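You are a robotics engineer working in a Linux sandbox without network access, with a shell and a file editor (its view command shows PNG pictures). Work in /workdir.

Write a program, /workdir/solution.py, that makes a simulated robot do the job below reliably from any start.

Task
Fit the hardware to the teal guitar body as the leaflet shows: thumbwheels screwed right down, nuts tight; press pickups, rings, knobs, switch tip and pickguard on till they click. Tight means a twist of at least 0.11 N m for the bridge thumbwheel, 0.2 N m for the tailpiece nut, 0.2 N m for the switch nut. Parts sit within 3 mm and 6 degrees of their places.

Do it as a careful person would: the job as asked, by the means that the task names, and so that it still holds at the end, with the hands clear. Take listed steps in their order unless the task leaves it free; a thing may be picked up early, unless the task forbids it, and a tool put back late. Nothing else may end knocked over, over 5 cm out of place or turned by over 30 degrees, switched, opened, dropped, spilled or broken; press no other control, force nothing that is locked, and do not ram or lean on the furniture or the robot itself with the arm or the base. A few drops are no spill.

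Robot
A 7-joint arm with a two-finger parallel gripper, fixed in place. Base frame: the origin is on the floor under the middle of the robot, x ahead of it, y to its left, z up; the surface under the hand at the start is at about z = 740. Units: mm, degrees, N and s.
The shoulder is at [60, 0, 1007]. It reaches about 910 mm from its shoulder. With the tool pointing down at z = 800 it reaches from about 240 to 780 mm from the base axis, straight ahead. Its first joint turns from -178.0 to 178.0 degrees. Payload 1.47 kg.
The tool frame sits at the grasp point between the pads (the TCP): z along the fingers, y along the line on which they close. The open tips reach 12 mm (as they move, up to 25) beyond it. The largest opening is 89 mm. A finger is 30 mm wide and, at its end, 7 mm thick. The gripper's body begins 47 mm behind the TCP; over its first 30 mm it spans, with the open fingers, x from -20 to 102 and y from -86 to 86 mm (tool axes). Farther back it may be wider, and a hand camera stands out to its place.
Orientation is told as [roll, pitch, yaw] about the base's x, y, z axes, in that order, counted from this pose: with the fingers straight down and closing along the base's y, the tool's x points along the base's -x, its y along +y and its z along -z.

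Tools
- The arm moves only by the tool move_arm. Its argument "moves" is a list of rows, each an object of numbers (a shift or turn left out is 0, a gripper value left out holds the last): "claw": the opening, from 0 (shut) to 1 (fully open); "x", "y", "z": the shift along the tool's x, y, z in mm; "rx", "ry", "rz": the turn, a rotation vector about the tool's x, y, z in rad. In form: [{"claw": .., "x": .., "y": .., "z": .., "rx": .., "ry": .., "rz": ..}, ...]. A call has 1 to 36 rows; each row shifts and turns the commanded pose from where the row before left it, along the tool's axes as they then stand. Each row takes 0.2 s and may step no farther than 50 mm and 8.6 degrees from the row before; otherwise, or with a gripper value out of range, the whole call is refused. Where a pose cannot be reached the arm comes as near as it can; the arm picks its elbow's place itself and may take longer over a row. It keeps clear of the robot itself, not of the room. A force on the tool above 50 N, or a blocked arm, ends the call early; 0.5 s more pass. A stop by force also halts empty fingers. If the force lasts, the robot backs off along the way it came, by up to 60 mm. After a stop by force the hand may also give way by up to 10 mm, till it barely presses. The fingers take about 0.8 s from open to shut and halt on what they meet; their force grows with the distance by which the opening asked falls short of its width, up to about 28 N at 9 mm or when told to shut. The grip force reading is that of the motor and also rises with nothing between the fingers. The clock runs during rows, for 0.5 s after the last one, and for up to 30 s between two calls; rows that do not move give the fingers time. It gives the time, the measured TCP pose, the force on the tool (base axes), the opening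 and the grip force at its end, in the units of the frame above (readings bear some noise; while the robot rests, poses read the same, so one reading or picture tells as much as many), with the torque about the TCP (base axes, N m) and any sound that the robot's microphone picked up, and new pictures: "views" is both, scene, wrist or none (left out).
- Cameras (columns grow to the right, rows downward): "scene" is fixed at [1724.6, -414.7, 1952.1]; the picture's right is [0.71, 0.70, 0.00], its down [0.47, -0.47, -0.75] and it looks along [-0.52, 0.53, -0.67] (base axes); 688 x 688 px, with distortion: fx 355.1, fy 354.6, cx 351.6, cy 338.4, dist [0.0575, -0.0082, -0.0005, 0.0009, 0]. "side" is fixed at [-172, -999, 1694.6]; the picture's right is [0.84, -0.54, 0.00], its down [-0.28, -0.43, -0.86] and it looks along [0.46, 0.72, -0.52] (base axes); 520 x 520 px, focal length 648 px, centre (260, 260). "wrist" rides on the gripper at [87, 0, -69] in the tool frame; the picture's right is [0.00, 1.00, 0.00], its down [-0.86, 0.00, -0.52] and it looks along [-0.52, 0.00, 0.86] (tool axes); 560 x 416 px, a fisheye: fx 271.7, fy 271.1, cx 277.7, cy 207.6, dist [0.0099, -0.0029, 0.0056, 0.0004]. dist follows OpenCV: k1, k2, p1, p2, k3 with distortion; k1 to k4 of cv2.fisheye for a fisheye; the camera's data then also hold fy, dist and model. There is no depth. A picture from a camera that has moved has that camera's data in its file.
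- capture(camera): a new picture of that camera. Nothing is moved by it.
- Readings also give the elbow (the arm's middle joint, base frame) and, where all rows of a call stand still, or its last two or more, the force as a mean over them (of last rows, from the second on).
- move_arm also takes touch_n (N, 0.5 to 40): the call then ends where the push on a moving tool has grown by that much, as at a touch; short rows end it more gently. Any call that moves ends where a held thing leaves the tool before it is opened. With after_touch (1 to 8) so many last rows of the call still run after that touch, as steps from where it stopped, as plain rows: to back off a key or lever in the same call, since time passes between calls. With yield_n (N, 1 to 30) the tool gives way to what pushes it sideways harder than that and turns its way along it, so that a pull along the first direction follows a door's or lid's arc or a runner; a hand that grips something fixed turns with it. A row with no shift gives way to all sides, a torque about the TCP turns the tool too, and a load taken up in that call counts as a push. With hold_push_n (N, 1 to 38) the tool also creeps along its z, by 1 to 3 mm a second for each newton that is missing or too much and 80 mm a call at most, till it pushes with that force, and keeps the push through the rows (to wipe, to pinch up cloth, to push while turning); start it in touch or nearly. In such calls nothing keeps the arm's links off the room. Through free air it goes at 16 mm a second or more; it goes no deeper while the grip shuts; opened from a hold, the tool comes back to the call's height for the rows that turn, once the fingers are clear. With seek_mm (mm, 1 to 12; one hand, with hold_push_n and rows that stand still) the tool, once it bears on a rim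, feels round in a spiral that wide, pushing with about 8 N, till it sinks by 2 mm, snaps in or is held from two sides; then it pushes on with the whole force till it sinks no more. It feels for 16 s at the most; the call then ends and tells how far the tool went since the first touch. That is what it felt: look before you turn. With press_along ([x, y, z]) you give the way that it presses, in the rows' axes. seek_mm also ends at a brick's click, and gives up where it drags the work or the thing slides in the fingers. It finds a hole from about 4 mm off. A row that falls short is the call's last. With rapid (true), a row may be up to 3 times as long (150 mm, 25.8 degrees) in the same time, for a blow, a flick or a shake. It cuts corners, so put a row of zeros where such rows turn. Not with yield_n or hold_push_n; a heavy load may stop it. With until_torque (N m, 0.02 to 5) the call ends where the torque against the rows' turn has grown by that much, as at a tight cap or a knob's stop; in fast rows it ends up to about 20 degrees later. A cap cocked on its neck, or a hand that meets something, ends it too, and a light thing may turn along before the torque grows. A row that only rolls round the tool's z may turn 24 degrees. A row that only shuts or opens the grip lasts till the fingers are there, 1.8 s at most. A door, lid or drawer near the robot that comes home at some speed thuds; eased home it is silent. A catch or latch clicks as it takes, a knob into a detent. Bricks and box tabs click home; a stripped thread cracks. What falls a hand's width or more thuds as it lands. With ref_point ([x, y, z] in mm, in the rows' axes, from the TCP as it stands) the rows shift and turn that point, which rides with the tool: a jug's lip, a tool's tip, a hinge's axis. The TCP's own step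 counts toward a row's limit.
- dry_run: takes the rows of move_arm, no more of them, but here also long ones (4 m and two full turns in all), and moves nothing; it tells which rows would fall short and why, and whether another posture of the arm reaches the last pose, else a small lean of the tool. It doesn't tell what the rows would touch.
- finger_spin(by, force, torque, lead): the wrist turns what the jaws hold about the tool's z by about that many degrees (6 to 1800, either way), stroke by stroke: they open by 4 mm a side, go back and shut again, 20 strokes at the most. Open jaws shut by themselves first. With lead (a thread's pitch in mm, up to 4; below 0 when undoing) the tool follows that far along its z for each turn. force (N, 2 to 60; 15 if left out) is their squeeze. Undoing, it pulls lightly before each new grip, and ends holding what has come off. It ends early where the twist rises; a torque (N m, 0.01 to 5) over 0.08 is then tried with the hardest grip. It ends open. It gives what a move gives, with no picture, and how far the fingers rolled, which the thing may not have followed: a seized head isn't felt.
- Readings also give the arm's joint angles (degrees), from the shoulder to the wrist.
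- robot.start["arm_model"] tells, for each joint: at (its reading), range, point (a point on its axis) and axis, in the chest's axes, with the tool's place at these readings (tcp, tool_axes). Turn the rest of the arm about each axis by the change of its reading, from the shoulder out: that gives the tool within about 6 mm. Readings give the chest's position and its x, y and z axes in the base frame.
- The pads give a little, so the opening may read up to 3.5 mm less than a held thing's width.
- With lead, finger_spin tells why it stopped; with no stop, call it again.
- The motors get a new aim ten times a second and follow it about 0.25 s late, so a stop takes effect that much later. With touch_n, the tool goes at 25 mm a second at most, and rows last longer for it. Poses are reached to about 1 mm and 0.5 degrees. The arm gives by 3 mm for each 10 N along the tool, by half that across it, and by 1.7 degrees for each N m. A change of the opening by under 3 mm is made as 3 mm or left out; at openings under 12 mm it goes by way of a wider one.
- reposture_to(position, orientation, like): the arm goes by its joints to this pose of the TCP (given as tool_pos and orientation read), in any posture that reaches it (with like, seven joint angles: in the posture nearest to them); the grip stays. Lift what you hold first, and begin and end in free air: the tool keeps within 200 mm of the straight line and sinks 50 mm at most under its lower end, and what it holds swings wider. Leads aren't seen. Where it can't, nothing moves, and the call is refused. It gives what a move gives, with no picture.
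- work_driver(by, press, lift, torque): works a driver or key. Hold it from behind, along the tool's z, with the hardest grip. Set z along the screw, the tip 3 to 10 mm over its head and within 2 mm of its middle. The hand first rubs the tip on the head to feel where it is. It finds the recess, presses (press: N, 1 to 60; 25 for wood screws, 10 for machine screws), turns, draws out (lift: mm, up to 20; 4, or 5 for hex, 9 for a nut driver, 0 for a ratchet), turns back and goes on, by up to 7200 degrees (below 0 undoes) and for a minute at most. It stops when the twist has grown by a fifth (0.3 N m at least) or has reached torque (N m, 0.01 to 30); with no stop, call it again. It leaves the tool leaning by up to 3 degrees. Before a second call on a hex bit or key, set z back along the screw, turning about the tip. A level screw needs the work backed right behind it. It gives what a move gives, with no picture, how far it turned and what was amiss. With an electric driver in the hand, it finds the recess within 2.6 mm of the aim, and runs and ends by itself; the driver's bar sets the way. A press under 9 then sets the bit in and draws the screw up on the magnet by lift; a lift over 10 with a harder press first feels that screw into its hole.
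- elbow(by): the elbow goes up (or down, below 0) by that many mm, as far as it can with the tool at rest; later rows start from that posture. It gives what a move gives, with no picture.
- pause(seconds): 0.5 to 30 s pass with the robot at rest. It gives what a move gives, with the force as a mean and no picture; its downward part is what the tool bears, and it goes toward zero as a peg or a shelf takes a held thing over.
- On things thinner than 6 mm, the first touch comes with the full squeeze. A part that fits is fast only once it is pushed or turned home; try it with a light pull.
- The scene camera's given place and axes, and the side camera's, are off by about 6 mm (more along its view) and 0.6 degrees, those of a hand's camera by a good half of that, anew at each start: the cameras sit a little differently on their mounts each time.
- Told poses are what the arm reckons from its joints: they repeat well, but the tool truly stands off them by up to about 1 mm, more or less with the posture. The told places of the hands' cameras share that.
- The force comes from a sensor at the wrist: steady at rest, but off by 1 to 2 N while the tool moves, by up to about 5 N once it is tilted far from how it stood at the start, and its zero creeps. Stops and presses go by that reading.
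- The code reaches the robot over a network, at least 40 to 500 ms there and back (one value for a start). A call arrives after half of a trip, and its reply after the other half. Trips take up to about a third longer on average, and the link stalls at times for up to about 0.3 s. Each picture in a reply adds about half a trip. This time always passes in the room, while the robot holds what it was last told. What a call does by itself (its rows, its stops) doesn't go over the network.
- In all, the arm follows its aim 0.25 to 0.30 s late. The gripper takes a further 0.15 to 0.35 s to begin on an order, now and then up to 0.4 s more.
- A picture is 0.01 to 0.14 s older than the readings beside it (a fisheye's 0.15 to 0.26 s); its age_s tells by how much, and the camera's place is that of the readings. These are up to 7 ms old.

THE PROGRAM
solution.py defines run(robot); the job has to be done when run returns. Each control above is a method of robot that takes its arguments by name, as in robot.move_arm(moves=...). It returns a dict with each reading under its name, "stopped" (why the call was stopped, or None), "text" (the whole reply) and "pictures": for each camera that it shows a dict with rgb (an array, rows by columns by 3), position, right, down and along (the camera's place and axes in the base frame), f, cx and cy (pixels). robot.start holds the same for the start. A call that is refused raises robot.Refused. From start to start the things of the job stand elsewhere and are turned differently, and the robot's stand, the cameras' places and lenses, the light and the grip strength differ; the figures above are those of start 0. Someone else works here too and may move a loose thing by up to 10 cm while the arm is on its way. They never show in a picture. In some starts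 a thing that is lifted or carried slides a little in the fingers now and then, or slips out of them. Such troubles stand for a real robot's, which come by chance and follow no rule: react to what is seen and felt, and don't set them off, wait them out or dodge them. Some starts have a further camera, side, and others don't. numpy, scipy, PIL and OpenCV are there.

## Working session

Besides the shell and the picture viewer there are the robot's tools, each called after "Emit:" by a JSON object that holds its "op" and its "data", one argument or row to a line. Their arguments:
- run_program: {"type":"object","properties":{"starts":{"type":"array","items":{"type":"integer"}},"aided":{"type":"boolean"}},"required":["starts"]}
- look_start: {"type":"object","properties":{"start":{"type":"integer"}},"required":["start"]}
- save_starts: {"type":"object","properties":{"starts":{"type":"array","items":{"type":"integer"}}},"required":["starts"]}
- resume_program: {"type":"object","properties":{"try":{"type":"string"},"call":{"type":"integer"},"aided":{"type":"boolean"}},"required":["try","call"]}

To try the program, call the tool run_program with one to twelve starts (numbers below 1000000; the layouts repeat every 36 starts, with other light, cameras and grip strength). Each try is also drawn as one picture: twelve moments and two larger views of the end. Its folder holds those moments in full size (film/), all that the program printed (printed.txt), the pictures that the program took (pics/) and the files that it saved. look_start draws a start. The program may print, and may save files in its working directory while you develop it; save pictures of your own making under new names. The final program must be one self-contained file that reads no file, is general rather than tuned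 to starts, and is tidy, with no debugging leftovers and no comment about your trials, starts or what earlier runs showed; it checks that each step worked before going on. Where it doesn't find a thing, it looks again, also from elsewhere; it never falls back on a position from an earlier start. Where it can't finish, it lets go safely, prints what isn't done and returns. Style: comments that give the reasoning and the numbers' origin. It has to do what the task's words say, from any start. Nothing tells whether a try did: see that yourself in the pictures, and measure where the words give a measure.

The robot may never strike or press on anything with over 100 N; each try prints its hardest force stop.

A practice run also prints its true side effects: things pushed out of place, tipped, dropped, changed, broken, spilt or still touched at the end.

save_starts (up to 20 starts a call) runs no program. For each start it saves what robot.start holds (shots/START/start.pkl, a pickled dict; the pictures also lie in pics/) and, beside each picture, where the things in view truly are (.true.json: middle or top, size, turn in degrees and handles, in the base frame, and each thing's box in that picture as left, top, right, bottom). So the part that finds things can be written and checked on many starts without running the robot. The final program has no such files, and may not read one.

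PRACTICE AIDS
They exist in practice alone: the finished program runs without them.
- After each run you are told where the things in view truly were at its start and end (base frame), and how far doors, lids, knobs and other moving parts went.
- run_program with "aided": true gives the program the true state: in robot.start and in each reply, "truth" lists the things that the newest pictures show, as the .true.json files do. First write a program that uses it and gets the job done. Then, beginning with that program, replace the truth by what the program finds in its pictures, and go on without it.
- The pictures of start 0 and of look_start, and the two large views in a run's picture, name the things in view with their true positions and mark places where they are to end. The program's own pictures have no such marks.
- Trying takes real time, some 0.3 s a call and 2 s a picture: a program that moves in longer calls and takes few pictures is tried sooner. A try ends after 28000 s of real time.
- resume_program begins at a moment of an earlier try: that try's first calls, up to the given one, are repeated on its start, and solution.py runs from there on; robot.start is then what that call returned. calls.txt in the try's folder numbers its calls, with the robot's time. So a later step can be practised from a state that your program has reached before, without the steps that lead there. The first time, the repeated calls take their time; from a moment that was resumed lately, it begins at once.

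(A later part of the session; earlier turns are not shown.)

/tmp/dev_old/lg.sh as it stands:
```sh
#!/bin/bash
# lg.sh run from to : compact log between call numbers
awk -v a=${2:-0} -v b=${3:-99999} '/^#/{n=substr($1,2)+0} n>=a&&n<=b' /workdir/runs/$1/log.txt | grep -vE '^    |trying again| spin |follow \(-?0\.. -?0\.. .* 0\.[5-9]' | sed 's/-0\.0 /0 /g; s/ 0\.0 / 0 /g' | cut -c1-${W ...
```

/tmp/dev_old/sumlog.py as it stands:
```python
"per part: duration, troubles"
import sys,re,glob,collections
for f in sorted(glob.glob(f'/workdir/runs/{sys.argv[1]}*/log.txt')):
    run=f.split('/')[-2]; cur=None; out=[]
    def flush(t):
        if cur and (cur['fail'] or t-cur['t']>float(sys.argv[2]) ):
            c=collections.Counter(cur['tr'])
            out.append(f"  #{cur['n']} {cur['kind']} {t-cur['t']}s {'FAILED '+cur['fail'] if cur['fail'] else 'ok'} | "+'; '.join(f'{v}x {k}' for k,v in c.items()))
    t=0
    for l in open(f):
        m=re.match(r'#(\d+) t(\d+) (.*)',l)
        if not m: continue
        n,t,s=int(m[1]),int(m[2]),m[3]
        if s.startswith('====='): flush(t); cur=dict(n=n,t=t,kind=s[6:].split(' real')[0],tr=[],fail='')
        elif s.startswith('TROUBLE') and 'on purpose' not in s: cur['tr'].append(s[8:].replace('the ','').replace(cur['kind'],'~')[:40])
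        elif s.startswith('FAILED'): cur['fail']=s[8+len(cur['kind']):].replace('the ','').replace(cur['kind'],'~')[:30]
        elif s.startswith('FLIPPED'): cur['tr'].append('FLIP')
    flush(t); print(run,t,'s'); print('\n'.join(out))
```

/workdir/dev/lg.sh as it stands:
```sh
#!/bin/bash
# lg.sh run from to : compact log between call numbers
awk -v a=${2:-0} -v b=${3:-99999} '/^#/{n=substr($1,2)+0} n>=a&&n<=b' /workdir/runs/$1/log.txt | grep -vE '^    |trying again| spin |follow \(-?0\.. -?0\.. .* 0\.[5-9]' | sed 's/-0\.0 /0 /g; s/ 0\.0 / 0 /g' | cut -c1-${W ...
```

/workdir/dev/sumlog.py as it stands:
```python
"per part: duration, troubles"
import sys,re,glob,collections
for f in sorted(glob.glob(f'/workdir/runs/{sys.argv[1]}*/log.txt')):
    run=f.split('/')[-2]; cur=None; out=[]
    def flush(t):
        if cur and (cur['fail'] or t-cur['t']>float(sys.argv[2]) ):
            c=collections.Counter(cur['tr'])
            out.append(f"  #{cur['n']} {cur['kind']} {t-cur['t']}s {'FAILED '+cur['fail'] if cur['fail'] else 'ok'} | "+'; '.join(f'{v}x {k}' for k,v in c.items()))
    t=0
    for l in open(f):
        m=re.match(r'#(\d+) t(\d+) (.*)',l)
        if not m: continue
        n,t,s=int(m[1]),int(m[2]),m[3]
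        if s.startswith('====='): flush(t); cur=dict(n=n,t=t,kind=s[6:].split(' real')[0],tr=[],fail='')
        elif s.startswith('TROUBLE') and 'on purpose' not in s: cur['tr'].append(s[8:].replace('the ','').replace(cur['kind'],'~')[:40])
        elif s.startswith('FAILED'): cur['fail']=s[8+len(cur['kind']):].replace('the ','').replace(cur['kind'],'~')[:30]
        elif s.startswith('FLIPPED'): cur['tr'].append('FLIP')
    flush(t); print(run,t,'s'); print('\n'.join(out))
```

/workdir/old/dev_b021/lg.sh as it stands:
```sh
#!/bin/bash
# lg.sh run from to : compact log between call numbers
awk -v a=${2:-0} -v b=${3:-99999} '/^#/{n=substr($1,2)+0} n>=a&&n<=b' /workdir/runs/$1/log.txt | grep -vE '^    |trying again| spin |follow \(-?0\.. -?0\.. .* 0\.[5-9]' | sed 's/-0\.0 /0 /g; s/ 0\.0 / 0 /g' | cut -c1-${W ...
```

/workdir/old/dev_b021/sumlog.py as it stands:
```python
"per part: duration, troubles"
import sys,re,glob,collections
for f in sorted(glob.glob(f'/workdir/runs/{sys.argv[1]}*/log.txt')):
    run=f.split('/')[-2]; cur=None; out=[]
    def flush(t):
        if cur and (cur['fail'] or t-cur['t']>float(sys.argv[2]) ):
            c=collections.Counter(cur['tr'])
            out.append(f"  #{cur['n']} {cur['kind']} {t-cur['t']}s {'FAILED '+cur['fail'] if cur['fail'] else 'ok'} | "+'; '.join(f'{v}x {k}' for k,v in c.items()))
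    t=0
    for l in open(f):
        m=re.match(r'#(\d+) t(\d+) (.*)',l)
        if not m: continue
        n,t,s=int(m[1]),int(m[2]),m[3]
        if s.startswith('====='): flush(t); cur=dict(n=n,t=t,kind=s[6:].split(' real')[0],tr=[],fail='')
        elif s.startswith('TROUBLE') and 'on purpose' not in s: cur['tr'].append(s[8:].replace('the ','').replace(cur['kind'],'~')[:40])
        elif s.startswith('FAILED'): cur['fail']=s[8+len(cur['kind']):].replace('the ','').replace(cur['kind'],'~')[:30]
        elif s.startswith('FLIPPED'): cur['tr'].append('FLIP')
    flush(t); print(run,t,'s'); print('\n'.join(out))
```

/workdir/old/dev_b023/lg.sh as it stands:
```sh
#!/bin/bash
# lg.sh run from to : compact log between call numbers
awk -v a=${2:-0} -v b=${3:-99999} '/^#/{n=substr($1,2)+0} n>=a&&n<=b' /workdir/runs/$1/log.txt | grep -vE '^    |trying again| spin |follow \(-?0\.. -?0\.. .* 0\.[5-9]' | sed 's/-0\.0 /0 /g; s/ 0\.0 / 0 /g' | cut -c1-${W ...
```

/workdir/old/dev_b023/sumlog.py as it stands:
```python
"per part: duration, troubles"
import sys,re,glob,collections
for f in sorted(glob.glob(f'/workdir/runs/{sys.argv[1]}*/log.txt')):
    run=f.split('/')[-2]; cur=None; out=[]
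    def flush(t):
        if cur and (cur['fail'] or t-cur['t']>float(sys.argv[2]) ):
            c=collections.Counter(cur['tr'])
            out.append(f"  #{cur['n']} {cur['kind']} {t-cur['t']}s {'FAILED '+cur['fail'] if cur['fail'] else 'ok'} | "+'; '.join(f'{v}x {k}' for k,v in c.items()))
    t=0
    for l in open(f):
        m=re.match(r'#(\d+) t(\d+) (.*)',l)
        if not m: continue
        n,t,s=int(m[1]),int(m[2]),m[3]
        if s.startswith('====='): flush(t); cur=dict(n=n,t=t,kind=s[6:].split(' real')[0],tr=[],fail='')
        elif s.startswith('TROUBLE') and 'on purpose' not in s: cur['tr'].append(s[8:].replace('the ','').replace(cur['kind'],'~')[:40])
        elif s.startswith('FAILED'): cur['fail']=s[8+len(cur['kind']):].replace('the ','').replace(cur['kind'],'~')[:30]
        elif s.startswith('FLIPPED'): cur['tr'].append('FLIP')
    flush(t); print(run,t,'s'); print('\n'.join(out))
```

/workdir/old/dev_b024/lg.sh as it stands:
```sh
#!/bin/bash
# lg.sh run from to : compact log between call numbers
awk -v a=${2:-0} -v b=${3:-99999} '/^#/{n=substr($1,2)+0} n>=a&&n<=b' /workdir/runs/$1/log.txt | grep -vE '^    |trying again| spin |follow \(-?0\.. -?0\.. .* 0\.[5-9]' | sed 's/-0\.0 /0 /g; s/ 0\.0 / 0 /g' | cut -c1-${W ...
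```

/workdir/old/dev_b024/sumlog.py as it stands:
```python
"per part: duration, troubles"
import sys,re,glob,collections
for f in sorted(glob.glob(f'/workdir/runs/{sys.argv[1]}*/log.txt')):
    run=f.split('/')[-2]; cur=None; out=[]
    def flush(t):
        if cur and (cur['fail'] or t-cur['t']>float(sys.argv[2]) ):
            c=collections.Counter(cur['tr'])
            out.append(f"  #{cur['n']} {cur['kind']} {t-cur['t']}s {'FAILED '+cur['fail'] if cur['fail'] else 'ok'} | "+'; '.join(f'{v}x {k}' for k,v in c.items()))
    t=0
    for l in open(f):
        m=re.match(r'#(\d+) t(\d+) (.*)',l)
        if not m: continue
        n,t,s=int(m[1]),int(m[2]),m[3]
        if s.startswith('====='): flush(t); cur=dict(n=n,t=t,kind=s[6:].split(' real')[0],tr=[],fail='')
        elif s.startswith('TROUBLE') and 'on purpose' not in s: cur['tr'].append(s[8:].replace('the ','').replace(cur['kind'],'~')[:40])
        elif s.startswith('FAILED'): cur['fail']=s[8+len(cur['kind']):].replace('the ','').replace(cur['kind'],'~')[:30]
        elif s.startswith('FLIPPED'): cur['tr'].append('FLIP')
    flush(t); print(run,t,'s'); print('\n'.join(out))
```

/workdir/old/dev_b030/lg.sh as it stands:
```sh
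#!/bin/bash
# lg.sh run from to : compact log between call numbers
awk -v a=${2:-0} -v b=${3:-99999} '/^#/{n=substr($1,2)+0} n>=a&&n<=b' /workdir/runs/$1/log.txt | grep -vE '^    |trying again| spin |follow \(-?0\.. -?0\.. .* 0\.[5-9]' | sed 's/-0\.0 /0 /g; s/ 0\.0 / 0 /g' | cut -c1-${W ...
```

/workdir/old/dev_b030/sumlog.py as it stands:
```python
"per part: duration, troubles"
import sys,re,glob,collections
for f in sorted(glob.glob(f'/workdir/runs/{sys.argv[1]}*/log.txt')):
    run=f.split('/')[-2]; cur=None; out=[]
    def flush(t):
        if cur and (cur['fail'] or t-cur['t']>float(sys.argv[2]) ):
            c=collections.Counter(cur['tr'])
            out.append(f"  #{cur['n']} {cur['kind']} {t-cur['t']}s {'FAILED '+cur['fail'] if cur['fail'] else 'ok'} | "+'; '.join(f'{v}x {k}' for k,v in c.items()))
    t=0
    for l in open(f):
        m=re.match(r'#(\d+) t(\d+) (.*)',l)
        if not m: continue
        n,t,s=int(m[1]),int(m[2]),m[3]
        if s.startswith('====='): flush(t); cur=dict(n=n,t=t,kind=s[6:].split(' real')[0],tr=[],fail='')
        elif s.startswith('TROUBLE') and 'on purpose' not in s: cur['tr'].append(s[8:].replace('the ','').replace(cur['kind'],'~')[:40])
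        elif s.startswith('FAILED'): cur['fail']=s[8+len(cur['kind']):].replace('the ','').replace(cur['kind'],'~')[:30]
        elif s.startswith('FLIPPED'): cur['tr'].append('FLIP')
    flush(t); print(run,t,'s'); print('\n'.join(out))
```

Emit:
{"op": "run_program", "data": {
  "starts": [1044,1009,1046,1011,1012,1049,1014,1051,1016,1017,1054,1019],
  "aided": true
}}

```text
start 1044: the program ran to its end; ended at 2619 s after 1121 calls; force stops 0; side effects: none; picture: runs/031_start1044/film.png
truly, at the start (base frame, mm): guitar body middle [608.0, 37.0, 777.0], turned -90.0 degrees; guitar bridge middle [633.0, 405.0, 755.0], turned 0.0 degrees; tailpiece middle [670.0, 330.0, 756.0], turned 0.0 degrees; control plate middle [718.0, 365.0, 757.0], turned -90.0 degrees; bridge thumbwheel middle [485.0, 427.0, 752.0], turned -90.0 degrees; bridge thumbwheel middle [485.0, 365.0, 752.0], turned -90.0 degrees; tailpiece nut middle [635.0, 477.0, 746.0], turned 2.0 degrees; tailpiece nut middle [599.0, 350.0, 754.0], turned -89.0 degrees; neck pickup middle [339.0, -305.0, 753.0], turned 146.0 degrees; middle pickup middle [497.0, -235.0, 757.0], turned 82.0 degrees; bridge pickup middle [512.0, -315.0, 761.0], turned -90.0 degrees; pickup ring middle [612.0, -280.0, 752.0], turned -90.0 degrees; pickup ring middle [612.0, -370.0, 752.0], turned -90.0 degrees; switch nut middle [485.0, 303.0, 752.0], turned -90.0 degrees; switch tip middle [625.0, 308.0, 754.0], turned -104.0 degrees; dome knob middle [324.0, 440.0, 749.0], turned -4.0 degrees
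truly, at the end (base frame, mm): guitar body middle [607.0, 36.0, 777.0], turned -90.0 degrees; guitar bridge middle [613.0, 113.0, 802.0], turned 90.0 degrees; tailpiece middle [612.0, 162.0, 795.0], turned 90.0 degrees; control plate middle [519.0, 90.0, 785.0], turned -91.0 degrees; bridge thumbwheel middle [650.0, 112.0, 791.0], turned -86.0 degrees; bridge thumbwheel middle [576.0, 113.0, 791.0], turned 66.0 degrees; tailpiece nut middle [572.0, 163.0, 800.0], turned -160.0 degrees; tailpiece nut middle [654.0, 162.0, 800.0], turned -108.0 degrees; neck pickup middle [611.0, -50.0, 786.0], turned -90.0 degrees; middle pickup middle [612.0, 7.0, 786.0], turned 90.0 degrees; bridge pickup middle [612.0, 64.0, 786.0], turned 89.0 degrees; pickup ring middle [612.0, 64.0, 789.0], turned -90.0 degrees; pickup ring middle [611.0, -50.0, 789.0], turned 90.0 degrees; switch nut middle [518.0, 25.0, 791.0], turned -96.0 degrees; switch tip middle [518.0, 25.0, 812.0], turned 76.0 degrees; dome knob middle [518.0, 77.0, 800.0], turned 100.0 degrees

start 1009: the program ran to its end; ended at 3109 s after 1380 calls; force stops 0; side effects: none; picture: runs/031_start1009/film.png
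truly, at the start (base frame, mm): guitar body middle [609.0, -77.0, 777.0], turned -90.0 degrees; guitar bridge middle [648.0, 257.0, 755.0], turned -171.0 degrees; tailpiece middle [617.0, 156.0, 754.0], turned 79.0 degrees; control plate middle [718.0, 265.0, 757.0], turned -90.0 degrees; bridge thumbwheel middle [524.0, 372.0, 749.0], turned 9.0 degrees; bridge thumbwheel middle [485.0, 265.0, 752.0], turned -90.0 degrees; tailpiece nut middle [611.0, 353.0, 754.0], turned 158.0 degrees; tailpiece nut middle [591.0, 265.0, 754.0], turned -90.0 degrees; neck pickup middle [443.0, -521.0, 758.0], turned -5.0 degrees; middle pickup middle [516.0, -309.0, 756.0], turned 90.0 degrees; bridge pickup middle [431.0, -340.0, 757.0], turned 22.0 degrees; pickup ring middle [612.0, -380.0, 752.0], turned -90.0 degrees; pickup ring middle [598.0, -467.0, 752.0], turned 8.0 degrees; switch nut middle [441.0, 141.0, 744.0], turned 155.0 degrees; switch tip middle [674.0, 326.0, 754.0], turned 58.0 degrees; dome knob middle [427.0, 367.0, 749.0], turned -60.0 degrees
truly, at the end (base frame, mm): guitar body middle [609.0, -77.0, 777.0], turned -90.0 degrees; guitar bridge middle [614.0, -1.0, 802.0], turned -89.0 degrees; tailpiece middle [612.0, 48.0, 795.0], turned -90.0 degrees; control plate middle [520.0, -26.0, 785.0], turned -91.0 degrees; bridge thumbwheel middle [650.0, -1.0, 791.0], turned -97.0 degrees; bridge thumbwheel middle [576.0, -1.0, 791.0], turned -94.0 degrees; tailpiece nut middle [654.0, 49.0, 800.0], turned 60.0 degrees; tailpiece nut middle [572.0, 49.0, 800.0], turned -152.0 degrees; neck pickup middle [614.0, -163.0, 786.0], turned -90.0 degrees; middle pickup middle [613.0, -106.0, 786.0], turned -90.0 degrees; bridge pickup middle [613.0, -49.0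, 786.0], turned 90.0 degrees; pickup ring middle [614.0, -163.0, 789.0], turned 90.0 degrees; pickup ring middle [613.0, -49.0, 789.0], turned 89.0 degrees; switch nut middle [519.0, -89.0, 791.0], turned -156.0 degrees; switch tip middle [519.0, -89.0, 812.0], turned 67.0 degrees; dome knob middle [519.0, 3.0, 800.0], turned -60.0 degrees

start 1046: the program ran to its end; ended at 2604 s after 1107 calls; force stops 0; side effects: none; picture: runs/031_start1046/film.png
truly, at the start (base frame, mm): guitar body middle [609.0, 23.0, 777.0], turned -90.0 degrees; guitar bridge middle [633.0, 405.0, 755.0], turned 0.0 degrees; tailpiece middle [672.0, 357.0, 756.0], turned 178.0 degrees; control plate middle [718.0, 365.0, 757.0], turned -90.0 degrees; bridge thumbwheel middle [490.0, 470.0, 750.0], turned -60.0 degrees; bridge thumbwheel middle [485.0, 365.0, 752.0], turned -90.0 degrees; tailpiece nut middle [590.0, 455.0, 754.0], turned 80.0 degrees; tailpiece nut middle [621.0, 292.0, 754.0], turned -177.0 degrees; neck pickup middle [512.0, -387.0, 761.0], turned -90.0 degrees; middle pickup middle [488.0, -247.0, 757.0], turned 111.0 degrees; bridge pickup middle [420.0, -281.0, 753.0], turned -160.0 degrees; pickup ring middle [612.0, -280.0, 752.0], turned -90.0 degrees; pickup ring middle [612.0, -370.0, 752.0], turned -90.0 degrees; switch nut middle [496.0, 259.0, 750.0], turned -152.0 degrees; switch tip middle [659.0, 447.0, 754.0], turned -135.0 degrees; dome knob middle [407.0, 402.0, 749.0], turned 119.0 degrees
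truly, at the end (base frame, mm): guitar body middle [609.0, 22.0, 777.0], turned -90.0 degrees; guitar bridge middle [614.0, 98.0, 802.0], turned 90.0 degrees; tailpiece middle [612.0, 147.0, 795.0], turned -90.0 degrees; control plate middle [520.0, 73.0, 785.0], turned -91.0 degrees; bridge thumbwheel middle [650.0, 99.0, 791.0], turned 101.0 degrees; bridge thumbwheel middle [576.0, 98.0, 791.0], turned -92.0 degrees; tailpiece nut middle [654.0, 149.0, 800.0], turned -124.0 degrees; tailpiece nut middle [572.0, 148.0, 800.0], turned 111.0 degrees; neck pickup middle [614.0, -64.0, 785.0], turned 90.0 degrees; middle pickup middle [614.0, -7.0, 786.0], turned 90.0 degrees; bridge pickup middle [614.0, 50.0, 786.0], turned -90.0 degrees; pickup ring middle [614.0, 50.0, 789.0], turned -90.0 degrees; pickup ring middle [614.0, -64.0, 789.0], turned -89.0 degrees; switch nut middle [520.0, 10.0, 791.0], turned -154.0 degrees; switch tip middle [520.0, 10.0, 812.0], turned 65.0 degrees; dome knob middle [519.0, 142.0, 800.0], turned 16.0 degrees

start 1011: the program ran to its end; ended at 2749 s after 1184 calls; force stops 0; side effects: none; picture: runs/031_start1011/film.png
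truly, at the start (base frame, mm): guitar body middle [659.0, 23.0, 777.0], turned -90.0 degrees; guitar bridge middle [683.0, 405.0, 755.0], turned 0.0 degrees; tailpiece middle [720.0, 330.0, 756.0], turned 0.0 degrees; control plate middle [768.0, 365.0, 757.0], turned -90.0 degrees; bridge thumbwheel middle [535.0, 427.0, 752.0], turned -90.0 degrees; bridge thumbwheel middle [528.0, 342.0, 752.0], turned -122.0 degrees; tailpiece nut middle [641.0, 427.0, 754.0], turned -90.0 degrees; tailpiece nut middle [660.0, 278.0, 754.0], turned -41.0 degrees; neck pickup middle [430.0, -400.0, 753.0], turned 45.0 degrees; middle pickup middle [476.0, -294.0, 749.0], turned 33.0 degrees; bridge pickup middle [562.0, -315.0, 761.0], turned -90.0 degrees; pickup ring middle [665.0, -238.0, 752.0], turned -128.0 degrees; pickup ring middle [662.0, -370.0, 752.0], turned -90.0 degrees; switch nut middle [520.0, 247.0, 744.0], turned -151.0 degrees; switch tip middle [643.0, 322.0, 754.0], turned -90.0 degrees; dome knob middle [575.0, 450.0, 757.0], turned 56.0 degrees
truly, at the end (base frame, mm): guitar body middle [655.0, 21.0, 777.0], turned -88.0 degrees; guitar bridge middle [657.0, 97.0, 802.0], turned 92.0 degrees; tailpiece middle [653.0, 146.0, 795.0], turned 92.0 degrees; control plate middle [563.0, 68.0, 785.0], turned -88.0 degrees; bridge thumbwheel middle [693.0, 98.0, 791.0], turned 175.0 degrees; bridge thumbwheel middle [619.0, 95.0, 791.0], turned 75.0 degrees; tailpiece nut middle [613.0, 145.0, 800.0], turned -90.0 degrees; tailpiece nut middle [695.0, 148.0, 800.0], turned -143.0 degrees; neck pickup middle [663.0, -65.0, 786.0], turned 92.0 degrees; middle pickup middle [660.0, -8.0, 786.0], turned -88.0 degrees; bridge pickup middle [658.0, 48.0,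 785.0], turned -88.0 degrees; pickup ring middle [658.0, 49.0, 789.0], turned 92.0 degrees; pickup ring middle [663.0, -65.0, 789.0], turned 93.0 degrees; switch nut middle [566.0, 5.0, 791.0], turned -155.0 degrees; switch tip middle [566.0, 5.0, 811.0], turned 76.0 degrees; dome knob middle [562.0, 97.0, 800.0], turned 55.0 degrees

start 1012: the program ran to its end; ended at 2736 s after 1140 calls; force stops 0; side effects: none; picture: runs/031_start1012/film.png
truly, at the start (base frame, mm): guitar body middle [609.0, -27.0, 777.0], turned -90.0 degrees; guitar bridge middle [633.0, 355.0, 755.0], turned 0.0 degrees; tailpiece middle [670.0, 280.0, 756.0], turned 0.0 degrees; control plate middle [718.0, 315.0, 757.0], turned -90.0 degrees; bridge thumbwheel middle [485.0, 377.0, 752.0], turned -90.0 degrees; bridge thumbwheel middle [485.0, 315.0, 752.0], turned -90.0 degrees; tailpiece nut middle [627.0, 429.0, 746.0], turned 156.0 degrees; tailpiece nut middle [591.0, 315.0, 754.0], turned -90.0 degrees; neck pickup middle [502.0, -466.0, 761.0], turned 86.0 degrees; middle pickup middle [447.0, -297.0, 753.0], turned 179.0 degrees; bridge pickup middle [512.0, -365.0, 761.0], turned -90.0 degrees; pickup ring middle [586.0, -284.0, 752.0], turned -148.0 degrees; pickup ring middle [612.0, -420.0, 752.0], turned -90.0 degrees; switch nut middle [493.0, 235.0, 752.0], turned -64.0 degrees; switch tip middle [640.0, 276.0, 754.0], turned 84.0 degrees; dome knob middle [545.0, 402.0, 757.0], turned -92.0 degrees
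truly, at the end (base frame, mm): guitar body middle [609.0, -28.0, 777.0], turned -90.0 degrees; guitar bridge middle [615.0, 48.0, 802.0], turned 90.0 degrees; tailpiece middle [614.0, 98.0, 795.0], turned 90.0 degrees; control plate middle [520.0, 26.0, 785.0], turned -90.0 degrees; bridge thumbwheel middle [577.0, 49.0, 791.0], turned 123.0 degrees; bridge thumbwheel middle [651.0, 48.0, 791.0], turned 117.0 degrees; tailpiece nut middle [656.0, 98.0, 800.0], turned 151.0 degrees; tailpiece nut middle [574.0, 99.0, 800.0], turned 57.0 degrees; neck pickup middle [614.0, -114.0, 786.0], turned 90.0 degrees; middle pickup middle [614.0, -57.0, 786.0], turned -90.0 degrees; bridge pickup middle [614.0, 0.0, 785.0], turned 90.0 degrees; pickup ring middle [614.0, -114.0, 789.0], turned 89.0 degrees; pickup ring middle [614.0, 0.0, 789.0], turned -90.0 degrees; switch nut middle [520.0, -39.0, 791.0], turned 137.0 degrees; switch tip middle [520.0, -39.0, 811.0], turned 82.0 degrees; dome knob middle [520.0, 53.0, 800.0], turned -95.0 degrees

start 1049: the program ran to its end; ended at 2369 s after 1118 calls; force stops 0; side effects: none; picture: runs/031_start1049/film.png
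truly, at the start (base frame, mm): guitar body middle [659.0, -27.0, 777.0], turned -90.0 degrees; guitar bridge middle [652.0, 196.0, 747.0], turned 85.0 degrees; tailpiece middle [720.0, 280.0, 756.0], turned 0.0 degrees; control plate middle [768.0, 315.0, 757.0], turned -90.0 degrees; bridge thumbwheel middle [535.0, 377.0, 752.0], turned -90.0 degrees; bridge thumbwheel middle [535.0, 315.0, 752.0], turned -90.0 degrees; tailpiece nut middle [641.0, 377.0, 754.0], turned -90.0 degrees; tailpiece nut middle [671.0, 309.0, 754.0], turned -70.0 degrees; neck pickup middle [564.0, -408.0, 761.0], turned 8.0 degrees; middle pickup middle [492.0, -280.0, 754.0], turned 180.0 degrees; bridge pickup middle [472.0, -345.0, 753.0], turned -82.0 degrees; pickup ring middle [654.0, -304.0, 752.0], turned 24.0 degrees; pickup ring middle [662.0, -420.0, 752.0], turned -90.0 degrees; switch nut middle [509.0, 208.0, 749.0], turned 152.0 degrees; switch tip middle [713.0, 401.0, 754.0], turned 60.0 degrees; dome knob middle [576.0, 379.0, 757.0], turned -11.0 degrees
truly, at the end (base frame, mm): guitar body middle [659.0, -28.0, 777.0], turned -90.0 degrees; guitar bridge middle [663.0, 48.0, 802.0], turned -90.0 degrees; tailpiece middle [662.0, 97.0, 795.0], turned 90.0 degrees; control plate middle [570.0, 23.0, 785.0], turned -91.0 degrees; bridge thumbwheel middle [700.0, 49.0, 791.0], turned -84.0 degrees; bridge thumbwheel middle [626.0, 48.0, 791.0], turned -89.0 degrees; tailpiece nut middle [622.0, 98.0, 800.0], turned 56.0 degrees; tailpiece nut middle [704.0, 99.0, 800.0], turned -112.0 degrees; neck pickup middle [664.0, -114.0, 786.0], turned 90.0 degrees; middle pickup middle [664.0, -57.0, 786.0], turned 90.0 degrees; bridge pickup middle [663.0, 0.0, 786.0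], turned 90.0 degrees; pickup ring middle [664.0, -114.0, 789.0], turned 90.0 degrees; pickup ring middle [663.0, 0.0, 789.0], turned -90.0 degrees; switch nut middle [570.0, -40.0, 791.0], turned 176.0 degrees; switch tip middle [570.0, -40.0, 812.0], turned 64.0 degrees; dome knob middle [569.0, 52.0, 800.0], turned -11.0 degrees

start 1014: the program ran to its end; ended at 2235 s after 1087 calls; force stops 0; side effects: none; picture: runs/031_start1014/film.png
truly, at the start (base frame, mm): guitar body middle [609.0, -27.0, 777.0], turned -90.0 degrees; guitar bridge middle [633.0, 355.0, 755.0], turned 0.0 degrees; tailpiece middle [651.0, 243.0, 756.0], turned -30.0 degrees; control plate middle [718.0, 315.0, 757.0], turned -90.0 degrees; bridge thumbwheel middle [485.0, 377.0, 752.0], turned -90.0 degrees; bridge thumbwheel middle [485.0, 315.0, 752.0], turned -90.0 degrees; tailpiece nut middle [591.0, 377.0, 754.0], turned -90.0 degrees; tailpiece nut middle [591.0, 315.0, 754.0], turned -90.0 degrees; neck pickup middle [452.0, -468.0, 760.0], turned 152.0 degrees; middle pickup middle [512.0, -305.0, 761.0], turned -90.0 degrees; bridge pickup middle [427.0, -350.0, 753.0], turned -156.0 degrees; pickup ring middle [587.0, -318.0, 752.0], turned -1.0 degrees; pickup ring middle [612.0, -420.0, 752.0], turned -90.0 degrees; switch nut middle [451.0, 263.0, 749.0], turned -11.0 degrees; switch tip middle [665.0, 403.0, 754.0], turned -31.0 degrees; dome knob middle [538.0, 377.0, 757.0], turned -90.0 degrees
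truly, at the end (base frame, mm): guitar body middle [608.0, -28.0, 777.0], turned -90.0 degrees; guitar bridge middle [613.0, 47.0, 802.0], turned 90.0 degrees; tailpiece middle [611.0, 97.0, 795.0], turned -90.0 degrees; control plate middle [519.0, 23.0, 785.0], turned -91.0 degrees; bridge thumbwheel middle [650.0, 48.0, 791.0], turned -79.0 degrees; bridge thumbwheel middle [576.0, 48.0, 791.0], turned 122.0 degrees; tailpiece nut middle [571.0, 98.0, 800.0], turned -121.0 degrees; tailpiece nut middle [653.0, 98.0, 800.0], turned 170.0 degrees; neck pickup middle [613.0, -114.0, 786.0], turned 90.0 degrees; middle pickup middle [613.0, -57.0, 786.0], turned 90.0 degrees; bridge pickup middle [613.0, 0.0, 786.0], turned -90.0 degrees; pickup ring middle [613.0, 0.0, 789.0], turned 90.0 degrees; pickup ring middle [613.0, -114.0, 789.0], turned 90.0 degrees; switch nut middle [519.0, -41.0, 791.0], turned 3.0 degrees; switch tip middle [519.0, -41.0, 811.0], turned 78.0 degrees; dome knob middle [519.0, 11.0, 800.0], turned -144.0 degrees

start 1051: the program ran to its end; ended at 2795 s after 1247 calls; force stops 0; side effects: none; picture: runs/031_start1051/film.png
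truly, at the start (base frame, mm): guitar body middle [659.0, -77.0, 777.0], turned -90.0 degrees; guitar bridge middle [683.0, 305.0, 755.0], turned 0.0 degrees; tailpiece middle [720.0, 230.0, 756.0], turned 0.0 degrees; control plate middle [768.0, 265.0, 757.0], turned -90.0 degrees; bridge thumbwheel middle [535.0, 327.0, 752.0], turned -90.0 degrees; bridge thumbwheel middle [546.0, 247.0, 752.0], turned -43.0 degrees; tailpiece nut middle [718.0, 377.0, 752.0], turned -1.0 degrees; tailpiece nut middle [641.0, 265.0, 754.0], turned -90.0 degrees; neck pickup middle [526.0, -491.0, 761.0], turned 95.0 degrees; middle pickup middle [471.0, -408.0, 749.0], turned 80.0 degrees; bridge pickup middle [473.0, -309.0, 753.0], turned 16.0 degrees; pickup ring middle [657.0, -350.0, 752.0], turned 109.0 degrees; pickup ring middle [662.0, -470.0, 752.0], turned -90.0 degrees; switch nut middle [506.0, 203.0, 751.0], turned 105.0 degrees; switch tip middle [682.0, 224.0, 754.0], turned 179.0 degrees; dome knob middle [606.0, 378.0, 751.0], turned 1.0 degrees
truly, at the end (base frame, mm): guitar body middle [659.0, -77.0, 777.0], turned -90.0 degrees; guitar bridge middle [665.0, -2.0, 802.0], turned 89.0 degrees; tailpiece middle [663.0, 48.0, 795.0], turned -90.0 degrees; control plate middle [570.0, -26.0, 785.0], turned -91.0 degrees; bridge thumbwheel middle [627.0, -1.0, 791.0], turned -79.0 degrees; bridge thumbwheel middle [701.0, -1.0, 791.0], turned -40.0 degrees; tailpiece nut middle [705.0, 48.0, 800.0], turned -2.0 degrees; tailpiece nut middle [623.0, 49.0, 800.0], turned 0.0 degrees; neck pickup middle [664.0, -163.0, 786.0], turned -90.0 degrees; middle pickup middle [664.0, -106.0, 786.0], turned 90.0 degrees; bridge pickup middle [664.0, -50.0, 785.0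], turned 90.0 degrees; pickup ring middle [664.0, -49.0, 789.0], turned -91.0 degrees; pickup ring middle [664.0, -163.0, 789.0], turned -91.0 degrees; switch nut middle [570.0, -89.0, 791.0], turned -177.0 degrees; switch tip middle [570.0, -89.0, 811.0], turned 67.0 degrees; dome knob middle [570.0, -37.0, 800.0], turned -178.0 degrees

start 1016: the program ran to its end; ended at 2768 s after 1152 calls; force stops 0; side effects: none; picture: runs/031_start1016/film.png
truly, at the start (base frame, mm): guitar body middle [609.0, 23.0, 777.0], turned -90.0 degrees; guitar bridge middle [633.0, 405.0, 755.0], turned 0.0 degrees; tailpiece middle [625.0, 282.0, 756.0], turned 128.0 degrees; control plate middle [718.0, 365.0, 757.0], turned -90.0 degrees; bridge thumbwheel middle [485.0, 427.0, 752.0], turned -90.0 degrees; bridge thumbwheel middle [485.0, 365.0, 752.0], turned -90.0 degrees; tailpiece nut middle [646.0, 479.0, 746.0], turned 171.0 degrees; tailpiece nut middle [591.0, 365.0, 754.0], turned -90.0 degrees; neck pickup middle [478.0, -403.0, 761.0], turned 104.0 degrees; middle pickup middle [499.0, -301.0, 757.0], turned -164.0 degrees; bridge pickup middle [428.0, -213.0, 757.0], turned 102.0 degrees; pickup ring middle [612.0, -280.0, 752.0], turned -90.0 degrees; pickup ring middle [612.0, -370.0, 752.0], turned -90.0 degrees; switch nut middle [470.0, 321.0, 752.0], turned 43.0 degrees; switch tip middle [498.0, 483.0, 746.0], turned 137.0 degrees; dome knob middle [365.0, 404.0, 749.0], turned -153.0 degrees
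truly, at the end (base frame, mm): guitar body middle [607.0, 22.0, 777.0], turned -90.0 degrees; guitar bridge middle [613.0, 99.0, 802.0], turned -91.0 degrees; tailpiece middle [613.0, 148.0, 795.0], turned 90.0 degrees; control plate middle [520.0, 74.0, 785.0], turned -91.0 degrees; bridge thumbwheel middle [576.0, 99.0, 791.0], turned 115.0 degrees; bridge thumbwheel middle [650.0, 98.0, 791.0], turned -139.0 degrees; tailpiece nut middle [654.0, 148.0, 800.0], turned -60.0 degrees; tailpiece nut middle [572.0, 149.0, 800.0], turned 62.0 degrees; neck pickup middle [611.0, -64.0, 786.0], turned -90.0 degrees; middle pickup middle [612.0, -7.0, 786.0], turned -90.0 degrees; bridge pickup middle [612.0, 50.0, 785.0], turned 90.0 degrees; pickup ring middle [612.0, 50.0, 789.0], turned 89.0 degrees; pickup ring middle [611.0, -64.0, 789.0], turned 89.0 degrees; switch nut middle [518.0, 11.0, 791.0], turned 23.0 degrees; switch tip middle [518.0, 11.0, 812.0], turned 143.0 degrees; dome knob middle [519.0, 143.0, 800.0], turned 104.0 degrees

start 1017: the program ran to its end; ended at 3001 s after 1223 calls; force stops 0; side effects: none; picture: runs/031_start1017/film.png
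truly, at the start (base frame, mm): guitar body middle [609.0, -77.0, 777.0], turned -90.0 degrees; guitar bridge middle [691.0, 377.0, 747.0], turned -92.0 degrees; tailpiece middle [670.0, 230.0, 756.0], turned 0.0 degrees; control plate middle [718.0, 265.0, 757.0], turned -90.0 degrees; bridge thumbwheel middle [499.0, 363.0, 752.0], turned 36.0 degrees; bridge thumbwheel middle [485.0, 265.0, 752.0], turned -90.0 degrees; tailpiece nut middle [582.0, 348.0, 754.0], turned 81.0 degrees; tailpiece nut middle [606.0, 221.0, 754.0], turned 121.0 degrees; neck pickup middle [394.0, -400.0, 753.0], turned 88.0 degrees; middle pickup middle [422.0, -326.0, 749.0], turned -157.0 degrees; bridge pickup middle [507.0, -340.0, 761.0], turned -92.0 degrees; pickup ring middle [612.0, -380.0, 752.0], turned -90.0 degrees; pickup ring middle [612.0, -470.0, 752.0], turned -90.0 degrees; switch nut middle [501.0, 184.0, 752.0], turned 84.0 degrees; switch tip middle [637.0, 180.0, 754.0], turned 75.0 degrees; dome knob middle [350.0, 309.0, 749.0], turned 84.0 degrees
truly, at the end (base frame, mm): guitar body middle [609.0, -77.0, 777.0], turned -90.0 degrees; guitar bridge middle [615.0, -2.0, 802.0], turned -90.0 degrees; tailpiece middle [613.0, 47.0, 795.0], turned 90.0 degrees; control plate middle [521.0, -26.0, 785.0], turned -91.0 degrees; bridge thumbwheel middle [651.0, -2.0, 791.0], turned -67.0 degrees; bridge thumbwheel middle [577.0, -1.0, 791.0], turned -84.0 degrees; tailpiece nut middle [573.0, 49.0, 800.0], turned -81.0 degrees; tailpiece nut middle [655.0, 48.0, 800.0], turned 22.0 degrees; neck pickup middle [614.0, -163.0, 786.0], turned 90.0 degrees; middle pickup middle [614.0, -106.0, 786.0], turned -90.0 degrees; bridge pickup middle [614.0, -50.0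, 785.0], turned 90.0 degrees; pickup ring middle [614.0, -49.0, 789.0], turned 90.0 degrees; pickup ring middle [614.0, -163.0, 789.0], turned 89.0 degrees; switch nut middle [520.0, -89.0, 791.0], turned -178.0 degrees; switch tip middle [520.0, -89.0, 812.0], turned 28.0 degrees; dome knob middle [520.0, 3.0, 800.0], turned -20.0 degrees

start 1054: the program ran to its end; ended at 2533 s after 1133 calls; force stops 0; side effects: none; picture: runs/031_start1054/film.png
truly, at the start (base frame, mm): guitar body middle [610.0, -22.0, 777.0], turned -89.0 degrees; guitar bridge middle [633.0, 355.0, 755.0], turned 0.0 degrees; tailpiece middle [670.0, 280.0, 756.0], turned 0.0 degrees; control plate middle [718.0, 315.0, 757.0], turned -90.0 degrees; bridge thumbwheel middle [485.0, 377.0, 752.0], turned -90.0 degrees; bridge thumbwheel middle [485.0, 315.0, 752.0], turned -90.0 degrees; tailpiece nut middle [591.0, 377.0, 754.0], turned -90.0 degrees; tailpiece nut middle [591.0, 315.0, 754.0], turned -90.0 degrees; neck pickup middle [319.0, -319.0, 753.0], turned 150.0 degrees; middle pickup middle [452.0, -270.0, 755.0], turned 180.0 degrees; bridge pickup middle [512.0, -365.0, 761.0], turned -90.0 degrees; pickup ring middle [612.0, -330.0, 752.0], turned -90.0 degrees; pickup ring middle [612.0, -420.0, 752.0], turned -90.0 degrees; switch nut middle [474.0, 238.0, 752.0], turned -6.0 degrees; switch tip middle [610.0, 225.0, 754.0], turned 106.0 degrees; dome knob middle [494.0, 432.0, 751.0], turned -1.0 degrees
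truly, at the end (base frame, mm): guitar body middle [606.0, -23.0, 777.0], turned -88.0 degrees; guitar bridge middle [609.0, 53.0, 802.0], turned 92.0 degrees; tailpiece middle [606.0, 102.0, 795.0], turned 92.0 degrees; control plate middle [516.0, 25.0, 785.0], turned -89.0 degrees; bridge thumbwheel middle [572.0, 52.0, 791.0], turned -7.0 degrees; bridge thumbwheel middle [646.0, 55.0, 791.0], turned -34.0 degrees; tailpiece nut middle [648.0, 105.0, 800.0], turned 69.0 degrees; tailpiece nut middle [566.0, 102.0, 800.0], turned -92.0 degrees; neck pickup middle [614.0, -108.0, 786.0], turned -88.0 degrees; middle pickup middle [612.0, -51.0, 786.0], turned 91.0 degrees; bridge pickup middle [610.0, 5.0, 786.0], turned -88.0 degrees; pickup ring middle [610.0, 5.0, 789.0], turned -88.0 degrees; pickup ring middle [614.0, -108.0, 789.0], turned 93.0 degrees; switch nut middle [518.0, -38.0, 791.0], turned -132.0 degrees; switch tip middle [518.0, -38.0, 811.0], turned 64.0 degrees; dome knob middle [516.0, 14.0, 800.0], turned -100.0 degrees

start 1019: the program ran to its end; ended at 2482 s after 1170 calls; force stops 0; side effects: none; picture: runs/031_start1019/film.png
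truly, at the start (base frame, mm): guitar body middle [609.0, -77.0, 777.0], turned -90.0 degrees; guitar bridge middle [643.0, 342.0, 755.0], turned -1.0 degrees; tailpiece middle [670.0, 230.0, 756.0], turned 0.0 degrees; control plate middle [718.0, 265.0, 757.0], turned -90.0 degrees; bridge thumbwheel middle [485.0, 327.0, 752.0], turned -90.0 degrees; bridge thumbwheel middle [485.0, 265.0, 752.0], turned -90.0 degrees; tailpiece nut middle [589.0, 374.0, 749.0], turned -104.0 degrees; tailpiece nut middle [592.0, 254.0, 754.0], turned -78.0 degrees; neck pickup middle [476.0, -499.0, 761.0], turned 114.0 degrees; middle pickup middle [444.0, -326.0, 754.0], turned 180.0 degrees; bridge pickup middle [457.0, -408.0, 761.0], turned -127.0 degrees; pickup ring middle [613.0, -368.0, 752.0], turned -90.0 degrees; pickup ring middle [613.0, -458.0, 752.0], turned -90.0 degrees; switch nut middle [511.0, 214.0, 752.0], turned 112.0 degrees; switch tip middle [580.0, 153.0, 746.0], turned -80.0 degrees; dome knob middle [370.0, 324.0, 749.0], turned -135.0 degrees
truly, at the end (base frame, mm): guitar body middle [608.0, -77.0, 777.0], turned -90.0 degrees; guitar bridge middle [614.0, -1.0, 802.0], turned 90.0 degrees; tailpiece middle [612.0, 48.0, 795.0], turned 90.0 degrees; control plate middle [520.0, -25.0, 785.0], turned -90.0 degrees; bridge thumbwheel middle [650.0, -1.0, 791.0], turned -145.0 degrees; bridge thumbwheel middle [576.0, -1.0, 791.0], turned 123.0 degrees; tailpiece nut middle [654.0, 49.0, 800.0], turned 21.0 degrees; tailpiece nut middle [572.0, 49.0, 800.0], turned 121.0 degrees; neck pickup middle [613.0, -164.0, 785.0], turned 90.0 degrees; middle pickup middle [613.0, -106.0, 786.0], turned 91.0 degrees; bridge pickup middle [613.0,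 -49.0, 785.0], turned 90.0 degrees; pickup ring middle [613.0, -49.0, 789.0], turned -90.0 degrees; pickup ring middle [613.0, -163.0, 789.0], turned 91.0 degrees; switch nut middle [519.0, -90.0, 791.0], turned 113.0 degrees; switch tip middle [519.0, -90.0, 812.0], turned -4.0 degrees; dome knob middle [519.0, 42.0, 800.0], turned 122.0 degrees
```

```bash
cd /workdir; cp -r dev old/dev_b031; python dev/sumlog.py 031 300; for d in runs/031_*; do echo $d $(grep -cE 'TROUBLE' $d/log.txt) $(grep -E 'All the|Not fitted|Stopped' $d/log.txt) "|" $(grep -E 'inspect' $d/log.txt | tail -1 | cut -c1-90); done
```

```text
031_start1009 3109 s
  #488 middle pickup 458s ok | 2x part slipped out of fingers; 1x ~ is no longer where it was
031_start1011 2749 s
  #147 tailpiece 349s ok | 1x ~ is no longer where it was; 1x ~ doesn't go on
  #456 tailpiece nut 354s ok | 
031_start1012 2736 s

031_start1014 2235 s

031_start1016 2768 s
  #311 tailpiece nut 355s ok | 1x fingers don't get round ~
031_start1017 3000 s
  #970 switch tip 379s ok | 1x part slipped out of fingers
031_start1019 2482 s

031_start1044 2619 s

031_start1046 2604 s
  #748 switch nut 305s ok | 
031_start1049 2369 s

031_start1051 2795 s
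  #231 tailpiece nut 324s ok | 
  #293 tailpiece nut 435s ok | 1x fingers don't get round ~
031_start1054 2533 s

runs/031_start1009 4 All the hardware is fitted. | #1057 t2368 inspect control plate (-1.1 0.5 0.1 0.5 -0.1 0.1) 0.73 0.96
runs/031_start1011 2 All the hardware is fitted. | #871 t2094 inspect control plate (0.5 -0.8 0.5 0.5 -0.1 -0.4) 0.72 0.95
runs/031_start1012 1 All the hardware is fitted. | #782 t1933 inspect control plate (0.1 0.7 0.4 0.5 -0.1 -0.1) 0.75 0.95
runs/031_start1014 1 All the hardware is fitted. | #692 t1532 inspect control plate (0.2 0.8 0.6 0.2 0.1 0.3) 0.74 0.96
runs/031_start1016 1 All the hardware is fitted. | #795 t1930 inspect control plate (0.8 0.2 0.7 -2.5 0.1 0.4) 0.71 0.96
runs/031_start1017 2 All the hardware is fitted. | #785 t1997 inspect control plate (-0.9 0.2 0.9 -0.6 -0.3 0.0) 0.74 0.96
runs/031_start1019 1 All the hardware is fitted. | #805 t1735 inspect control plate (-0.1 0.3 -0.2 -0.2 -0.0 0.3) 0.75 0.95
runs/031_start1044 1 All the hardware is fitted. | #786 t1862 inspect control plate (0.2 0.4 -0.2 0.3 0.1 0.1) 0.75 0.96
runs/031_start1046 1 All the hardware is fitted. | #748 t1806 inspect control plate (-0.2 -0.4 0.2 0.1 0.1 -0.0) 0.75 0.95
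runs/031_start1049 0 All the hardware is fitted. | #757 t1676 inspect control plate (-0.5 -0.3 -0.1 0.4 0.1 -0.2) 0.75 0.95
runs/031_start1051 1 All the hardware is fitted. | #844 t1957 inspect control plate (0.2 0.3 0.5 0.5 -0.1 -0.0) 0.75 0.95
runs/031_start1054 1 All the hardware is fitted. | #680 t1613 inspect control plate (-0.8 1.0 0.8 0.5 -0.1 0.3) 0.76 0.95
```

```bash
cd /workdir; grep -H TROUBLE runs/031_*/log.txt | sed 's/runs.031_start//; s/.log.txt//' ; for r in 1011 1054; do echo $r; grep -E ' follow ' runs/031_start$r/log.txt | awk '{gsub(/[()]/,""); if ($4*$4+$5*$5>1.5 || $9*$9>0.2) print}'; done; W=170 dev/lg.sh 031_start1011 147 260 | grep -v survey
```

```text
1009:#511 t1405 TROUBLE the part slipped out of the fingers
1009:#572 t1506 TROUBLE the part slipped out of the fingers
1009:#629 t1602 TROUBLE the middle pickup is no longer where it was
1009:#861 t2020 TROUBLE the part slipped out of the fingers
1011:#162 t481 TROUBLE the tailpiece is no longer where it was
1011:#248 t663 TROUBLE the tailpiece doesn't go on
1012:#203 t572 TROUBLE the bridge is no longer where it was
1014:#713 t1566 TROUBLE the part slipped out of the fingers
1016:#331 t928 TROUBLE the fingers don't get round the tailpiece nut
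1017:#694 t1826 TROUBLE the part slipped out of the fingers
1017:#1024 t2623 TROUBLE the part slipped out of the fingers
1019:#65 t111 TROUBLE the thumbwheel is no longer where it was
1044:#161 t485 TROUBLE the tailpiece is no longer where it was
1046:#199 t552 TROUBLE the tailpiece doesn't go on
1051:#342 t970 TROUBLE the fingers don't get round the tailpiece nut
1054:#896 t2133 TROUBLE the part slipped out of the fingers
1011
#230 t613 follow -2.0 -1.3 0.0 -0.0 -0.0 0.9 0.74
#314 t780 follow -2.1 -0.3 -0.0 -0.0 -0.0 0.7 0.77
#482 t1197 follow -1.3 -0.2 -0.0 0.0 -0.0 -0.2 0.64
#745 t1873 follow 0.3 -1.2 0.0 0.0 0.0 -0.2 0.55
#949 t2370 follow -1.2 -1.4 -0.0 -0.0 -0.0 -0.2 0.55
#1149 t2698 follow -0.2 0.8 0.0 -0.0 -0.0 0.5 0.65
1054
#125 t324 follow -1.4 -0.2 -0.0 0.0 0.0 0.3 0.74
#232 t597 follow -1.5 0.1 -0.0 0.0 0.0 0.4 0.68
#257 t638 follow -0.2 -1.1 0.0 0.0 -0.0 -0.5 0.58
#680 t1613 follow 0.4 -0.9 0.1 0.0 0.0 -0.5 0.66
#752 t1892 follow -0.8 -1.3 -0.0 -0.0 -0.0 -0.6 0.61
#940 t2187 follow 0.6 1.4 0.0 0.0 0.0 0.2 0.69
#965 t2233 follow -0.3 -1.2 -0.0 -0.0 -0.0 -0.2 0.61
#147 t457 ===== tailpiece real 883 cpu 56 MB 292
#156 t470 close tailpiece (720.0 328.9 748.2 -0.5 -0.2 -89.9) 0.58 0.80 known 0.58 0.72
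#156 t470 plan tailpiece 0.84 10.09 8 (720.1 327.1 776.6 -180.0 -10.0 90.1) (401.6 0.9 768.5 -180.0 -10.0 -150.0)
#162 t481 still (0.2 0.2 0.1 -0.5 -2.2 -0.8) 0.24
#162 t481 TROUBLE the tailpiece is no longer where it was
#172 t494 close tailpiece (711.9 337.8 761.4 178.2 0.3 90.0) 0.43 0.66 known 0.25 0.52
#172 t494   MISMATCH [712, 359, 756] tilt 0 (array([712., 338., 753.]), 178)
#172 t494 plan tailpiece 12.19 7.82 8 (711.4 320.8 776.8 176.9 -54.6 92.5) (400.0 -27.8 799.7 180.0 55.0 -90.0)
#178 t509 still (-0.4 0.3 -0.1 0 1.8 -0.4) 0.48
#182 t516 down 1.11 8.37 [-0.2 0.1 -0.8]
#183 t518 gripped 20.20
#185 reposture_to REFUSED it found no way there; nothing moved
#204 t552 close tailpiece (397.2 -31.2 749.7 4.6 -0.2 82.8) 0.48 0.82 known 0.25 0.78
#204 t552   MISMATCH [398, -31, 748] tilt 180 (array([398., -31., 758.]), 5)
#204 t552 plan tailpiece 0.40 14.40 8 (397.9 -31.3 773.1 180.0 0 -97.2) (663.8 147.1 810.3 -179.8 0.3 -0.2)
#209 t564 still (0.4 0 -0.5 0 0.5 0.3) 0.50
#213 t571 down 0.56 14.77 [0.1 -0.2 -1.2]
#214 t573 gripped 20.20
#220 t581 hand tailpiece (0.6 -0.1 -0.5 0 0.5 -0.4) 0.51 (1.0 0 -1.1 0 0.3 -0.3) 0.51 TRUTH [0.1 1.0 -10.4] 180
#227 t593 touch (0.0 123.1 9.4 0 0 -179.8) [0.6 0.4 -0.6]
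#228 t611 move_arm p=[660.6 146.9 817.2] F=[-1.1 -1.8 4.5] w=20.2 the tool went since the first touch: [-3.8, -0.8, -0.3]
#228 t611 seek (-2.9 122.4 9.0 0.2 0.7 -178.0) [0.0 -1.3 4.0]
#230 t613 hand tailpiece (0.1 0.1 -0.2 0 -0.2 0.2) 0.48 (0.4 0.2 -0.5 0 -0.4 0.2) 0.49 TRUTH [0.2 0.5 -9.3] 180
#230 t613 follow (-2.0 -1.3 0 0 0 0.9) 0.74
#236 t624 touch (0.5 123.5 8.8 0.1 0.6 -179.9) [0.1 0 -0.4]
#237 t630 move_arm p=[657.4 146.7 817.1] F=[-0.5 0.1 -0.8] w=20.2 the tool went since the first touch: [-3.5, -0.5, -0.2] | stopped in row 3: it sank and bears again, or 
#237 t630 seek (-2.5 123.4 8.9 0.1 0.4 179.6) [-0.8 -0.1 3.8]
#239 t632 hand tailpiece (0.1 0.1 -0.1 0 0.1 0.1) 0.50 (0.1 0.1 -0.2 0 0 0.1) 0.49 TRUTH [0.1 1.0 -9.1] 180
#239 t632 follow (-1.1 0.2 0 0 0 0.3) 0.74
#246 t643 touch (0.3 122.7 9.1 0 0.1 179.8) [-0.2 0 -0.2]
#247 t661 move_arm p=[656.1 146.5 817.3] F=[0.8 -0.5 2.1] w=20.2 the tool went since the first touch: [-3.3, -0.4, 0.0]
#247 t661 seek (-2.4 123.0 9.2 -0.6 0.2 -179.6) [0.2 -0.2 3.4]
#248 t663 TROUBLE the tailpiece doesn't go on
```

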